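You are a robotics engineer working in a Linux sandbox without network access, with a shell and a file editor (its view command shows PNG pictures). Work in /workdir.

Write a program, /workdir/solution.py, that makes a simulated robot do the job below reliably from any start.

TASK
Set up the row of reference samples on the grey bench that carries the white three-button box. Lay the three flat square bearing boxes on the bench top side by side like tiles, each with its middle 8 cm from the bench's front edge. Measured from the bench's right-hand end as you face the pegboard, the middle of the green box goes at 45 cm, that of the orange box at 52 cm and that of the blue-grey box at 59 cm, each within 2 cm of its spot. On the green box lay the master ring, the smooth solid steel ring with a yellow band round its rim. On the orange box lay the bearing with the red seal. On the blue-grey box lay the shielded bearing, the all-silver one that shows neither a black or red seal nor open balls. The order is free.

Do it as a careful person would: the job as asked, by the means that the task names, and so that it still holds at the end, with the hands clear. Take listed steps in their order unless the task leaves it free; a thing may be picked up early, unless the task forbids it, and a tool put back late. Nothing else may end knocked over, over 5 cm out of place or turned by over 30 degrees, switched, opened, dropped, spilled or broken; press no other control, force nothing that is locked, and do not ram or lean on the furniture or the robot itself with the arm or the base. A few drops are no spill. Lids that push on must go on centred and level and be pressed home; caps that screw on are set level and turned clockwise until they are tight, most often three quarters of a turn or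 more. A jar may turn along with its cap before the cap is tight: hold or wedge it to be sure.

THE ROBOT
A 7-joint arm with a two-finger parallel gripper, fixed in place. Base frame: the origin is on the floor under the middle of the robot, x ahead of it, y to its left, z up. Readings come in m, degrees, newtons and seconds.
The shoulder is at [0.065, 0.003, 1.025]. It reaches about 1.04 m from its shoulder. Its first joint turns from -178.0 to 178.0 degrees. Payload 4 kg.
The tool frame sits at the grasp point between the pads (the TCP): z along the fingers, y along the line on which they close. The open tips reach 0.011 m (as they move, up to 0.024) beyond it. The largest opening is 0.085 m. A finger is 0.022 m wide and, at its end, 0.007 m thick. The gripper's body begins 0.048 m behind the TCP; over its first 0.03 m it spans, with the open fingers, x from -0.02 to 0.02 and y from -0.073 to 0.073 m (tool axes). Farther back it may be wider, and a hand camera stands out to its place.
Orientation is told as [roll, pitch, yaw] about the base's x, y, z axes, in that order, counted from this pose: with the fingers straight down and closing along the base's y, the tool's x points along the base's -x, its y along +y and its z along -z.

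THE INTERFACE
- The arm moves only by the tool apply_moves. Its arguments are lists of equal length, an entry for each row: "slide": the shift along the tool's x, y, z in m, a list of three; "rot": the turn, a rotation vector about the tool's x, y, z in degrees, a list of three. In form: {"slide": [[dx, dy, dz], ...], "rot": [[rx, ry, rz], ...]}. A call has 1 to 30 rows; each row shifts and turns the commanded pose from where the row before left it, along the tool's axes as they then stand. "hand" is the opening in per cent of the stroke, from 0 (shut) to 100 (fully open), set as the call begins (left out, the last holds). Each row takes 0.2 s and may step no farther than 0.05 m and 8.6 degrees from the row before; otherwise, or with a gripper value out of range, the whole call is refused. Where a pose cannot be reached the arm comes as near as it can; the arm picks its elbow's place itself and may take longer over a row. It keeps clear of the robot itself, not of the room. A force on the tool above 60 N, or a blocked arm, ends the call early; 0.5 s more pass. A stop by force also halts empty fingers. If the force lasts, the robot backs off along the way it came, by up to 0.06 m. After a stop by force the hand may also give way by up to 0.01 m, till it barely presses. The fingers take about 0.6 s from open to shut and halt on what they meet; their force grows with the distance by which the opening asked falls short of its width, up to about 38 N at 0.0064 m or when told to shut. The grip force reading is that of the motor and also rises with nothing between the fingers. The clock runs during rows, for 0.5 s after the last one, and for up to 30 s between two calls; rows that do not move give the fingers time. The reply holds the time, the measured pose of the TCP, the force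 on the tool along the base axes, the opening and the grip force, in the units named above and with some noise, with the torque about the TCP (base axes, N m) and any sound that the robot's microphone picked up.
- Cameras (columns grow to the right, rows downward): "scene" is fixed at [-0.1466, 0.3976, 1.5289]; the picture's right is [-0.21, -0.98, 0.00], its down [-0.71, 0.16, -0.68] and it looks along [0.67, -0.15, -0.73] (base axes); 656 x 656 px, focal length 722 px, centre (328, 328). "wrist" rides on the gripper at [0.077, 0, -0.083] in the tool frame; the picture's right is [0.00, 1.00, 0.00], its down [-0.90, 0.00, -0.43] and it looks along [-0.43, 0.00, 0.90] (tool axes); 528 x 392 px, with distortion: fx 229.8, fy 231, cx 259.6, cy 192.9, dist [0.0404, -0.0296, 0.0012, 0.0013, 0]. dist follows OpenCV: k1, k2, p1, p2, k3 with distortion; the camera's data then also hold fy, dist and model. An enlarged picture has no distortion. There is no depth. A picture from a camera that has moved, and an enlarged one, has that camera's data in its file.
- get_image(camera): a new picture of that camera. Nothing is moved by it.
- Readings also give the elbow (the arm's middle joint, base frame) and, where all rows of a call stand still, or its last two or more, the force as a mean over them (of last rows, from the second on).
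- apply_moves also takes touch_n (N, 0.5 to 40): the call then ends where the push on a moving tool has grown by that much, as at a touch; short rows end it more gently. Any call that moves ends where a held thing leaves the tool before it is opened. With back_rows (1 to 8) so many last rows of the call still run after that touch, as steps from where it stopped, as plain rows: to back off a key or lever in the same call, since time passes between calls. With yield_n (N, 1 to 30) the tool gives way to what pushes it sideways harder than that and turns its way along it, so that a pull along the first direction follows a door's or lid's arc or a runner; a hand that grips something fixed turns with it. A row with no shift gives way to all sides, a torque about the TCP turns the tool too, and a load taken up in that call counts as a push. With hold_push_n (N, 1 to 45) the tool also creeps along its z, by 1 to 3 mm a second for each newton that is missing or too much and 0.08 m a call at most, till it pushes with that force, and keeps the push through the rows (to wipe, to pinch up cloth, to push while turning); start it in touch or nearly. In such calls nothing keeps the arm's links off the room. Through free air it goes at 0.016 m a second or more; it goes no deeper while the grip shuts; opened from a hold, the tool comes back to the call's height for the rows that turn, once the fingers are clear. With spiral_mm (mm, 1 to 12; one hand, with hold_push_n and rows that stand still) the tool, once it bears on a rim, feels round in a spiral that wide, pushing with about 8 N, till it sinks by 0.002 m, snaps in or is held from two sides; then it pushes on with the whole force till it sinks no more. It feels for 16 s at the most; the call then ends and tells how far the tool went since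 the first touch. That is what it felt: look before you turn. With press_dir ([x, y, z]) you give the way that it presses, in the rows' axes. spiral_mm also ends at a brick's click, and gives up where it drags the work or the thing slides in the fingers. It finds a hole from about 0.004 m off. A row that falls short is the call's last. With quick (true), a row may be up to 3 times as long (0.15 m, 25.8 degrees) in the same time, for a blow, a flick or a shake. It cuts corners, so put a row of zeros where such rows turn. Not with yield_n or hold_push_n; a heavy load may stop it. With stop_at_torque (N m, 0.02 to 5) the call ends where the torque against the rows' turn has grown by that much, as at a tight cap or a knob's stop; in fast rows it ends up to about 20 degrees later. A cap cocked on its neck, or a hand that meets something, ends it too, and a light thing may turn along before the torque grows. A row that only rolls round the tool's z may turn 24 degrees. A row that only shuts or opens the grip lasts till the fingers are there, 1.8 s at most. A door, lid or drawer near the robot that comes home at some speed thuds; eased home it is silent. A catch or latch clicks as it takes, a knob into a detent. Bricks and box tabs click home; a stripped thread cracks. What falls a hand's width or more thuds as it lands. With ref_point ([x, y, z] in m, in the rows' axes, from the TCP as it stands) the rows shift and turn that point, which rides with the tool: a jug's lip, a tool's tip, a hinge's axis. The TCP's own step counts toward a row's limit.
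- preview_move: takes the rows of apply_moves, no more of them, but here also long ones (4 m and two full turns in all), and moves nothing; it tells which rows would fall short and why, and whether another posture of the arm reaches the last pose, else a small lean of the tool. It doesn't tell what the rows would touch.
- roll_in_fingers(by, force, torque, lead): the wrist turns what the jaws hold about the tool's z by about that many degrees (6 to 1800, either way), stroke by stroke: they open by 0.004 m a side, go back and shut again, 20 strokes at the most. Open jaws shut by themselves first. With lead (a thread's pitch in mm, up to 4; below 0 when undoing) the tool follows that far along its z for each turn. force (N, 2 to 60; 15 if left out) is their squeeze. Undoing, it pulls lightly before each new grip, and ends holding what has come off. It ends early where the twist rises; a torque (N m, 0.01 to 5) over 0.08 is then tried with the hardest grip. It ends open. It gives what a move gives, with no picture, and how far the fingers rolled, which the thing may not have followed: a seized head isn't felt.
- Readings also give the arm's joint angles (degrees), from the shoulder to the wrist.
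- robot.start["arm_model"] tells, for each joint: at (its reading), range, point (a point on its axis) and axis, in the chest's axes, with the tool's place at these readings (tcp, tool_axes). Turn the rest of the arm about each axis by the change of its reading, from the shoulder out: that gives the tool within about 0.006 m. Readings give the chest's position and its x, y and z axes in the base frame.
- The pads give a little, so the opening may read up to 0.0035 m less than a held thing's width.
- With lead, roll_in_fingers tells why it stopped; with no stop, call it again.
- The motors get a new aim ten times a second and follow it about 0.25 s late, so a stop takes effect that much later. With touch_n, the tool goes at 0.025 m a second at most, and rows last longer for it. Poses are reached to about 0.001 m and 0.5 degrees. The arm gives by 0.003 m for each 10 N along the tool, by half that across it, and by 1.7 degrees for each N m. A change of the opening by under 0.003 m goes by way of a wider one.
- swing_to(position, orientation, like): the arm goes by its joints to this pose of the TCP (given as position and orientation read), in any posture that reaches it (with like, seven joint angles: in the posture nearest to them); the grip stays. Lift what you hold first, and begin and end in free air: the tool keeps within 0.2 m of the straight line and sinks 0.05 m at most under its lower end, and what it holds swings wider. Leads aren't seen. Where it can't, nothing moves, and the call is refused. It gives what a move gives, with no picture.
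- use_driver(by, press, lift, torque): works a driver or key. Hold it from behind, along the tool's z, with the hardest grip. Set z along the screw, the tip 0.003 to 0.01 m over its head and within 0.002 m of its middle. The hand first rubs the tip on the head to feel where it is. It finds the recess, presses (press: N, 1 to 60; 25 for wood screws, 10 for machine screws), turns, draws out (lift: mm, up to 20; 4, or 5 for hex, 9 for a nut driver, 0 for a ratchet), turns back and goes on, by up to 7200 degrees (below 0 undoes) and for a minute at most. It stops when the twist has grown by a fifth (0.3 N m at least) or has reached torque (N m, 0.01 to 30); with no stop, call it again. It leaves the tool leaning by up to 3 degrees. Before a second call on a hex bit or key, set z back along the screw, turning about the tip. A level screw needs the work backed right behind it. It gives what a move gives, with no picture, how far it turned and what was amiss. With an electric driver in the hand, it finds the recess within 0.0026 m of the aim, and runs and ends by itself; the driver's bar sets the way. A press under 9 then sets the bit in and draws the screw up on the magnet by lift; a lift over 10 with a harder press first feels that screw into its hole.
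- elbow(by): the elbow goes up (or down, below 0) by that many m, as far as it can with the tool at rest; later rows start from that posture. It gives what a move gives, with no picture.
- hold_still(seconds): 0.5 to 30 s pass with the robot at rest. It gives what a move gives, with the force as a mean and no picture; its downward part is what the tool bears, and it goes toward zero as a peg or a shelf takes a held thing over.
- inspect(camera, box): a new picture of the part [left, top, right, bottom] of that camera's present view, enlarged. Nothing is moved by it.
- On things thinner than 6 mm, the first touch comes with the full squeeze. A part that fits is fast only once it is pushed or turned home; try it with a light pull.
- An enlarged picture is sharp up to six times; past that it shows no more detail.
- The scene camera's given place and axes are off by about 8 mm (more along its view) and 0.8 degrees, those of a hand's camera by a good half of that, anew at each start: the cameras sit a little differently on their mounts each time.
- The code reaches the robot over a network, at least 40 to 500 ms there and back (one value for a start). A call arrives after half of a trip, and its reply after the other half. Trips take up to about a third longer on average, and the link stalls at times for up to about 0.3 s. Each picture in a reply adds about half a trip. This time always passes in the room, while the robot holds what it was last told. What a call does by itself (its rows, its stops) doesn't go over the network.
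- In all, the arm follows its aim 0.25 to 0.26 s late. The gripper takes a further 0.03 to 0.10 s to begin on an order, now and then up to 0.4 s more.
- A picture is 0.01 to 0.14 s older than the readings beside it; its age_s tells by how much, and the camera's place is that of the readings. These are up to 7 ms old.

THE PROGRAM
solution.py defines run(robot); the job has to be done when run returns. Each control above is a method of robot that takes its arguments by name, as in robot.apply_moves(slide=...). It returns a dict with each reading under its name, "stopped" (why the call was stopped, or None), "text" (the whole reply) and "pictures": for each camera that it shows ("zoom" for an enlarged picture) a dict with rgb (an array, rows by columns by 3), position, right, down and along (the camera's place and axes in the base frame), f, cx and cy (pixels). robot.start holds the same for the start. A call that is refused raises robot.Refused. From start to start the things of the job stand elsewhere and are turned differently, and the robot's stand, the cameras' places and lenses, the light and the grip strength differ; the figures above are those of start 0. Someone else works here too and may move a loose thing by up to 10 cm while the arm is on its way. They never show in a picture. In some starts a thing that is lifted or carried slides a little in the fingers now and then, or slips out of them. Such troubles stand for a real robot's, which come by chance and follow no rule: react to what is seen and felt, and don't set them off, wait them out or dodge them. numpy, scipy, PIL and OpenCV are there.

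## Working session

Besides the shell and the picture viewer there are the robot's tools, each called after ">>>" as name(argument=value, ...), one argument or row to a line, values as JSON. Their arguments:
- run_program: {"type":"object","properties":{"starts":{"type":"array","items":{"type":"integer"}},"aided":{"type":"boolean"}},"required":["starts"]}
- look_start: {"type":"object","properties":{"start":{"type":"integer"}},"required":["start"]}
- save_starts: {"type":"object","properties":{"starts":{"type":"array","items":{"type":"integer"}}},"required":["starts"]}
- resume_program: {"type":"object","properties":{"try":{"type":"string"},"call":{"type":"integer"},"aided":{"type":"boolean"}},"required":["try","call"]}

Start 0 reads:
time_s: 0.0
position: [0.4585, -0.0395, 1.0548]
orientation: [0.0, -0.1, 0.0]
ft_force: [0.1, -0.6, -0.3]
wrist_torque: [-0.01, -0.02, 0.01]
width: 0.085
grip_force: 0.0
joint angles: [121.3, -44.2, 80.6, 91.7, 43.7, 95.3, 140.7]
elbow: [0.2197, -0.2406, 1.328]
chest position: [0.0, 0.0, 1.0246]
chest axes: [[1.0, 0.0004, 0.0], [-0.0004, 1.0, 0.0], [0.0, 0.0, 1.0]]
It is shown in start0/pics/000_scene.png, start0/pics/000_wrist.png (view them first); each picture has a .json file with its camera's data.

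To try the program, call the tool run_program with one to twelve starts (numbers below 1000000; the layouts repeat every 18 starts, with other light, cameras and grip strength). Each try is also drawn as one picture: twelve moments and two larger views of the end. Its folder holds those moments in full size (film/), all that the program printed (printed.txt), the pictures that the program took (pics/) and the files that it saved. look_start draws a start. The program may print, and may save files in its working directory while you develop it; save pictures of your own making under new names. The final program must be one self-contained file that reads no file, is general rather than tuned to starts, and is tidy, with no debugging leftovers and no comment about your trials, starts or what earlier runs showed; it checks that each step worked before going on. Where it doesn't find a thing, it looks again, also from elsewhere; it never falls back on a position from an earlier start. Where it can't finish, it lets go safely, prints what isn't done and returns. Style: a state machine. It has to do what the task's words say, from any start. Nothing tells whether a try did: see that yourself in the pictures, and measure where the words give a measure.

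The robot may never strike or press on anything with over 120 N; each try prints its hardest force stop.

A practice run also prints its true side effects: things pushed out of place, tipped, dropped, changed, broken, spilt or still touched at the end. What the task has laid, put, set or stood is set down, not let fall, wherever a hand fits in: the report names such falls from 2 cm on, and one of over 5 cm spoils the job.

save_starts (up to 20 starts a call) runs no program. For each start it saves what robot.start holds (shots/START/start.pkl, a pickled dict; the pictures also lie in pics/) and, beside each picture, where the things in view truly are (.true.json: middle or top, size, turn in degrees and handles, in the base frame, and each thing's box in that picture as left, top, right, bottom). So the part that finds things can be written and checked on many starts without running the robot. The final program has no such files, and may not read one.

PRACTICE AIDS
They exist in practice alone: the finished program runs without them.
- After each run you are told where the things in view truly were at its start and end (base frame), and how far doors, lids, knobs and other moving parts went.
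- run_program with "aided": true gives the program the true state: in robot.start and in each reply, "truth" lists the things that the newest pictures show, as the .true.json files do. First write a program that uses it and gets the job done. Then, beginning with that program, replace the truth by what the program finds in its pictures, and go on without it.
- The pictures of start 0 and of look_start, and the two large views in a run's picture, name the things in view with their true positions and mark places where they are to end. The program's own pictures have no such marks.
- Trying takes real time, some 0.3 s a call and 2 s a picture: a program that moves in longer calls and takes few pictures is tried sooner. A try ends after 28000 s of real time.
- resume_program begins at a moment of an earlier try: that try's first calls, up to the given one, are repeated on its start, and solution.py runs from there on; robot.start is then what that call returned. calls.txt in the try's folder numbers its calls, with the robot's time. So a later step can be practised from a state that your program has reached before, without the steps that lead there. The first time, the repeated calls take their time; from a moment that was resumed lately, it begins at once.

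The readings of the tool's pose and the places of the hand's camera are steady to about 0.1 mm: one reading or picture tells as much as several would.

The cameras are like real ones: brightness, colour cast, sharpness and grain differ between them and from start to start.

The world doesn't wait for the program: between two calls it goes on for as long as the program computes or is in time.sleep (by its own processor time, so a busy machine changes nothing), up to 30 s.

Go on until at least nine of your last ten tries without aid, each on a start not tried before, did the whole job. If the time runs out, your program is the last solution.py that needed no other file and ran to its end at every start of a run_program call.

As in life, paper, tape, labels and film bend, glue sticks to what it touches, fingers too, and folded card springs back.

```bash
cd /workdir; ls -laR . | head -50; cat start0/pics/*.json; nproc; free -g; python3 -V; pip list 2>/dev/null
```

```text
.:
total 16
drwxr-xr-x  4 agent agent 4096 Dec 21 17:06 .
drwxr-xr-x 22 root  root  4096 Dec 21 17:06 ..
drwxr-xr-x  2 agent agent 4096 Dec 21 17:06 pics
drwxr-xr-x  3 agent agent 4096 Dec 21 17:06 start0

./pics:
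total 8
drwxr-xr-x 2 agent agent 4096 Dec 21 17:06 .
drwxr-xr-x 4 agent agent 4096 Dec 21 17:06 ..

./start0:
total 12
drwxr-xr-x 3 agent agent 4096 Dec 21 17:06 .
drwxr-xr-x 4 agent agent 4096 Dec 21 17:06 ..
drwxr-xr-x 2 agent agent 4096 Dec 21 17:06 pics

./start0/pics:
total 900
drwxr-xr-x 2 agent agent   4096 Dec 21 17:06 .
drwxr-xr-x 3 agent agent   4096 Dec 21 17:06 ..
-rw-r--r-- 1 agent agent    200 Jan  1  1970 000_scene.json
-rw-r--r-- 1 agent agent 631841 Jan  1  1970 000_scene.png
-rw-r--r-- 1 agent agent    273 Jan  1  1970 000_wrist.json
-rw-r--r-- 1 agent agent 267695 Jan  1  1970 000_wrist.png
{"position": [-0.1466, 0.3976, 1.5289], "right": [-0.2145, -0.9767, 0.0], "down": [-0.7139, 0.1568, -0.6825], "along": [0.6666, -0.1464, -0.7309], "f": 722.1, "cx": 328.0, "cy": 328.0, "age_s": 0.036}{"position": [0.3813, -0.039, 1.1376], "right": [0.0012, 1.0, -0.0006], "down": [0.9019, -0.0007, 0.432], "along": [0.432, -0.0012, -0.9019], "f": 229.8, "cx": 259.6, "cy": 192.9, "fy": 231.0, "dist": [0.0404, -0.0296, 0.0012, 0.0013, 0], "model": "radial", "age_s": 0.024}2
               total        used        free      shared  buff/cache   available
Mem:               3           0           3           0           0           3
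Swap:              0           0           0
Python 3.13.15
```

View /workdir/start0/pics/000_scene.png

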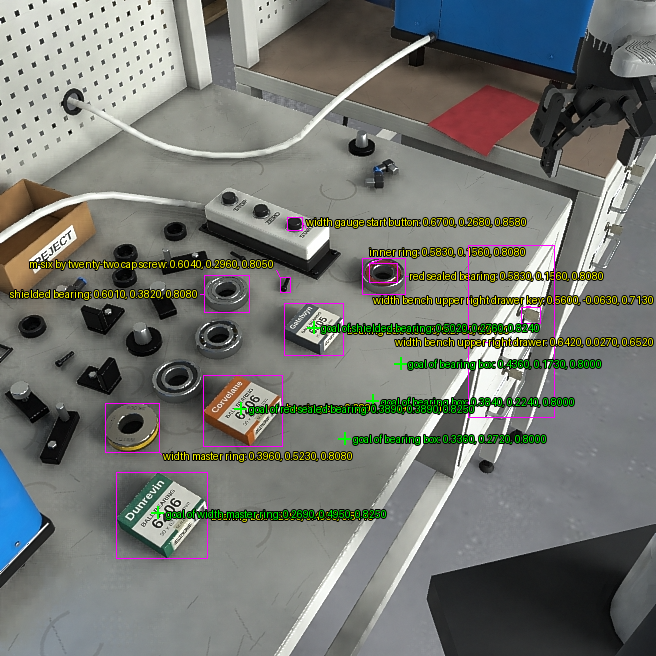

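View /workdir/start0/pics/000_wrist.png

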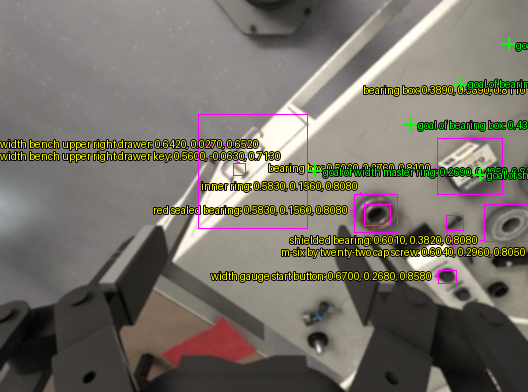

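>>> save_starts(
  starts=[0,1,2,3,4,5,6,7,8,9,10,11,12,13,14,15,16,17],
)

```text
shots/0: start.pkl, pics/000_scene.true.json, pics/000_wrist.true.json
shots/1: start.pkl, pics/000_scene.true.json, pics/000_wrist.true.json
shots/2: start.pkl, pics/000_scene.true.json, pics/000_wrist.true.json
shots/3: start.pkl, pics/000_scene.true.json, pics/000_wrist.true.json
shots/4: start.pkl, pics/000_scene.true.json, pics/000_wrist.true.json
shots/5: start.pkl, pics/000_scene.true.json, pics/000_wrist.true.json
shots/6: start.pkl, pics/000_scene.true.json, pics/000_wrist.true.json
shots/7: start.pkl, pics/000_scene.true.json, pics/000_wrist.true.json
shots/8: start.pkl, pics/000_scene.true.json, pics/000_wrist.true.json
shots/9: start.pkl, pics/000_scene.true.json, pics/000_wrist.true.json
shots/10: start.pkl, pics/000_scene.true.json, pics/000_wrist.true.json
shots/11: start.pkl, pics/000_scene.true.json, pics/000_wrist.true.json
shots/12: start.pkl, pics/000_scene.true.json, pics/000_wrist.true.json
shots/13: start.pkl, pics/000_scene.true.json, pics/000_wrist.true.json
shots/14: start.pkl, pics/000_scene.true.json, pics/000_wrist.true.json
shots/15: start.pkl, pics/000_scene.true.json, pics/000_wrist.true.json
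shots/16: start.pkl, pics/000_scene.true.json, pics/000_wrist.true.json
shots/17: start.pkl, pics/000_scene.true.json, pics/000_wrist.true.json
```

```bash
cd /workdir; ls -R shots/0; cat shots/0/pics/000_scene.true.json; echo; cat shots/0/pics/000_wrist.true.json; echo; python3 -c "
import pickle,numpy as np
d=pickle.load(open('shots/0/start.pkl','rb'))
for k,v in d.items():
    if k=='pictures':
        for c,p in v.items():
            print(c,{a:(b.shape if hasattr(b,'shape') and a=='rgb' else b) for a,b in p.items()})
    else: print(k,v)
import cv2,scipy,PIL;print(cv2.__version__,scipy.__version__,np.__version__,PIL.__version__)
"; python3 -c "import sklearn"; python3 -c "import torch"; python3 -c "import matplotlib"; which gcc g++
```

```text
shots/0:
pics
start.pkl

shots/0/pics:
000_scene.json
000_scene.png
000_scene.true.json
000_wrist.json
000_wrist.png
000_wrist.true.json
{"time_s": 0.0, "things": [{"name": "bearing box", "centre": [0.269, 0.495, 0.811], "size": [0.068, 0.068, 0.022], "yaw": -45.0, "tilt": 0, "foot_top_z": [0.8, 0.822], "box": [116, 472, 207, 558]}, {"name": "width bench top", "top": [0.447, 0.599, 0.8], "size": [1.405, 0.7], "yaw": -45.0}, {"name": "bearing box", "centre": [0.389, 0.389, 0.811], "size": [0.068, 0.068, 0.022], "yaw": -45.0, "tilt": 0, "foot_top_z": [0.8, 0.822], "box": [203, 375, 282, 446]}, {"name": "bearing box", "centre": [0.502, 0.276, 0.81], "size": [0.058, 0.058, 0.021], "yaw": -45.0, "tilt": 0, "foot_top_z": [0.8, 0.821], "box": [284, 303, 343, 355]}, {"name": "width master ring", "centre": [0.396, 0.523, 0.808], "size": [0.062, 0.059, 0.016], "yaw": 72.0, "tilt": 0, "foot_top_z": [0.8, 0.816], "box": [105, 403, 159, 452]}, {"name": "red sealed bearing", "centre": [0.583, 0.156, 0.808], "size": [0.062, 0.059, 0.016],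 "yaw": -17.0, "tilt": 0, "foot_top_z": [0.8, 0.816], "box": [362, 258, 405, 294]}, {"name": "shielded bearing", "centre": [0.601, 0.382, 0.808], "size": [0.062, 0.059, 0.016], "yaw": -19.0, "tilt": 0, "foot_top_z": [0.8, 0.816], "box": [204, 275, 249, 312]}, {"name": "inner ring", "centre": [0.583, 0.156, 0.808], "moves": "turns", "axis": [0.0, 0.0, 1.0], "pivot": [0.583, 0.156, 0.8], "now": -0.0, "shut_open": [0.0, 360.0], "box": [369, 263, 397, 282]}, {"name": "width bench upper right drawer key", "centre": [0.56, -0.063, 0.713], "handles": [[0.538, -0.077, 0.714]], "moves": "turns", "axis": [-0.71, -0.71, 0.0], "pivot": [0.555, -0.06, 0.714], "now": -0.0, "shut_open": [0.0, 90.0], "box": [521, 307, 540, 323]}, {"name": "width gauge start button", "centre": [0.67, 0.268, 0.858], "handles": [[0.67, 0.268, 0.863]], "moves": "slides", "axis": [0.0, 0.0, -1.0], "now": -0.0, "shut_open": [0.0, 0.004], "box": [287, 217, 302, 230]}, {"name": "m-six by twenty-two cap screw", "centre": [0.604, 0.296, 0.805], "size": [0.028, 0.009, 0.01], "yaw": -25.0, "tilt": 0, "foot_top_z": [0.8, 0.81], "box": [280, 277, 290, 292]}, {"name": "width bench upper right drawer", "centre": [0.642, 0.027, 0.652], "handles": [[0.533, -0.082, 0.651]], "moves": "slides", "axis": [-0.71, -0.71, 0.0], "now": 0.0, "shut_open": [0.0, 0.3], "box": [468, 245, 554, 417]}]}
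{"time_s": 0.0, "things": [{"name": "bearing box", "centre": [0.269, 0.495, 0.811], "size": [0.068, 0.068, 0.022], "yaw": -45.0, "tilt": 0, "foot_top_z": [0.8, 0.822]}, {"name": "width bench top", "top": [0.447, 0.599, 0.8], "size": [1.405, 0.7], "yaw": -45.0}, {"name": "bearing box", "centre": [0.389, 0.389, 0.811], "size": [0.068, 0.068, 0.022], "yaw": -45.0, "tilt": 0, "foot_top_z": [0.8, 0.822], "box": [537, 81, 544, 102]}, {"name": "bearing box", "centre": [0.502, 0.276, 0.81], "size": [0.058, 0.058, 0.021], "yaw": -45.0, "tilt": 0, "foot_top_z": [0.8, 0.821], "box": [437, 138, 502, 194]}, {"name": "width master ring", "centre": [0.396, 0.523, 0.808], "size": [0.062, 0.059, 0.016], "yaw": 72.0, "tilt": 0, "foot_top_z": [0.8, 0.816]}, {"name": "red sealed bearing", "centre": [0.583, 0.156, 0.808], "size": [0.062, 0.059, 0.016], "yaw": -17.0, "tilt": 0, "foot_top_z": [0.8, 0.816], "box": [354, 194, 397, 232]}, {"name": "shielded bearing", "centre": [0.601, 0.382, 0.808], "size": [0.062, 0.059, 0.016], "yaw": -19.0, "tilt": 0, "foot_top_z": [0.8, 0.816], "box": [484, 204, 530, 241]}, {"name": "inner ring", "centre": [0.583, 0.156, 0.808], "moves": "turns", "axis": [0.0, 0.0, 1.0], "pivot": [0.583, 0.156, 0.8], "now": -0.0, "shut_open": [0.0, 360.0], "box": [364, 204, 390, 225]}, {"name": "width bench upper right drawer key", "centre": [0.56, -0.063, 0.713], "handles": [[0.538, -0.077, 0.714]], "moves": "turns", "axis": [-0.71, -0.71, 0.0], "pivot": [0.555, -0.06, 0.714], "now": -0.0, "shut_open": [0.0, 90.0], "box": [233, 163, 245, 175]}, {"name": "width gauge start button", "centre": [0.67, 0.268, 0.858], "handles": [[0.67, 0.268, 0.863]], "moves": "slides", "axis": [0.0, 0.0, -1.0], "now": -0.0, "shut_open": [0.0, 0.004], "box": [438, 270, 456, 283]}, {"name": "m-six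 by twenty-two cap screw", "centre": [0.604, 0.296, 0.805], "size": [0.028, 0.009, 0.01], "yaw": -25.0, "tilt": 0, "foot_top_z": [0.8, 0.81], "box": [446, 215, 463, 230]}, {"name": "width bench upper right drawer", "centre": [0.642, 0.027, 0.652], "handles": [[0.533, -0.082, 0.651]], "moves": "slides", "axis": [-0.71, -0.71, 0.0], "now": 0.0, "shut_open": [0.0, 0.3], "box": [198, 114, 307, 228]}]}
stopped None
text time_s: 0.0
position: [0.4585, -0.0395, 1.0548]
orientation: [0.0, -0.1, 0.0]
ft_force: [0.1, -0.6, -0.3]
wrist_torque: [-0.01, -0.02, 0.01]
width: 0.085
grip_force: 0.0
joint angles: [121.3, -44.2, 80.6, 91.7, 43.7, 95.3, 140.7]
elbow: [0.2197, -0.2406, 1.328]
chest position: [0.0, 0.0, 1.0246]
chest axes: [[1.0, 0.0004, 0.0], [-0.0004, 1.0, 0.0], [0.0, 0.0, 1.0]]
time_s 0.0
position [0.4585, -0.0395, 1.0548]
orientation [0.0, -0.1, 0.0]
ft_force [0.1, -0.6, -0.3]
wrist_torque [-0.01, -0.02, 0.01]
width 0.085
grip_force 0.0
joint angles [121.3, -44.2, 80.6, 91.7, 43.7, 95.3, 140.7]
elbow [0.2197, -0.2406, 1.328]
chest position [0.0, 0.0, 1.0246]
chest axes [[1.0, 0.0004, 0.0], [-0.0004, 1.0, 0.0], [0.0, 0.0, 1.0]]
scene {'position': array([-0.1466,  0.3976,  1.5289]), 'right': array([-0.2145, -0.9767,  0.    ]), 'down': array([-0.7139,  0.1568, -0.6825]), 'along': array([ 0.6666, -0.1464, -0.7309]), 'f': 722.1, 'cx': 328.0, 'cy': 328.0, 'age_s': 0.036, 'rgb': (656, 656, 3)}
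wrist {'position': array([ 0.3813, -0.039 ,  1.1376]), 'right': array([ 1.2e-03,  1.0e+00, -6.0e-04]), 'down': array([ 9.019e-01, -7.000e-04,  4.320e-01]), 'along': array([ 0.432 , -0.0012, -0.9019]), 'f': 229.8, 'cx': 259.6, 'cy': 192.9, 'fy': 231.0, 'dist': array([ 0.0404, -0.0296,  0.0012,  0.0013,  0.    ]), 'model': 'radial', 'age_s': 0.024, 'rgb': (392, 528, 3)}
arm_model {'at': [121.28, -44.2, 80.57, 91.71, 43.72, 95.26, 140.69], 'range': [[-175.0, 175.0], [-126.0, 126.0], [-175.0, 175.0], [2.0, 145.0], [-175.0, 175.0], [-117.0, 117.0], [-175.0, 175.0]], 'point': [[0.06, 0.0, -0.1284], [0.0646, 0.0028, 0.0], [0.1462, -0.1192, 0.1508], [0.2191, -0.2413, 0.3061], [0.3766, -0.1066, 0.3298], [0.4581, -0.0397, 0.3396], [0.4582, -0.0395, 0.1722]], 'axis': [[0.0, 0.0, 1.0], [-0.8546, -0.5193, 0.0], [-0.362, 0.5958, -0.717], [-0.5074, 0.5193, 0.6877], [-0.7709, -0.6302, -0.0929], [-0.6329, 0.7743, -0.0006], [-0.0014, -0.0004, 1.0]], 'slides': [False, False, False, False, False, False, False], 'tcp': [0.4584, -0.0395, 0.0301], 'tool_axes': [[-1.0, 0.0008, -0.0013], [0.0008, 1.0, 0.0004], [0.0014, 0.0004, -1.0]]}
4.12.0 1.16.1 2.3.5 12.3.0Traceback (most recent call last):
  File "<string>", line 1, in <module>
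    import sklearn
ModuleNotFoundError: No module named 'sklearn'
Traceback (most recent call last):
  File "<string>", line 1, in <module>
    import torch
ModuleNotFoundError: No module named 'torch'
Traceback (most recent call last):
  File "<string>", line 1, in <module>
    import matplotlib
ModuleNotFoundError: No module named 'matplotlib'
which: no gcc in (/usr/local/sbin:/usr/local/bin:/usr/sbin:/usr/bin:/sbin:/bin)
which: no g++ in (/usr/local/sbin:/usr/local/bin:/usr/sbin:/usr/bin:/sbin:/bin)
```

```bash
cd /workdir; mkdir -p view; python3 -c "
import pickle,numpy as np,cv2
for g in range(3):
    ims=[]
    for s in range(g*6,g*6+6):
        d=pickle.load(open(f'shots/{s}/start.pkl','rb'))
        im=d['pictures']['scene']['rgb'][:,:,::-1].copy()
        cv2.putText(im,str(s),(10,30),0,1,(0,0,255),2)
        ims.append(im)
    cv2.imwrite(f'view/scene{g}.png',np.vstack([np.hstack(ims[:3]),np.hstack(ims[3:])]))
"
```

```text
(no output)
```

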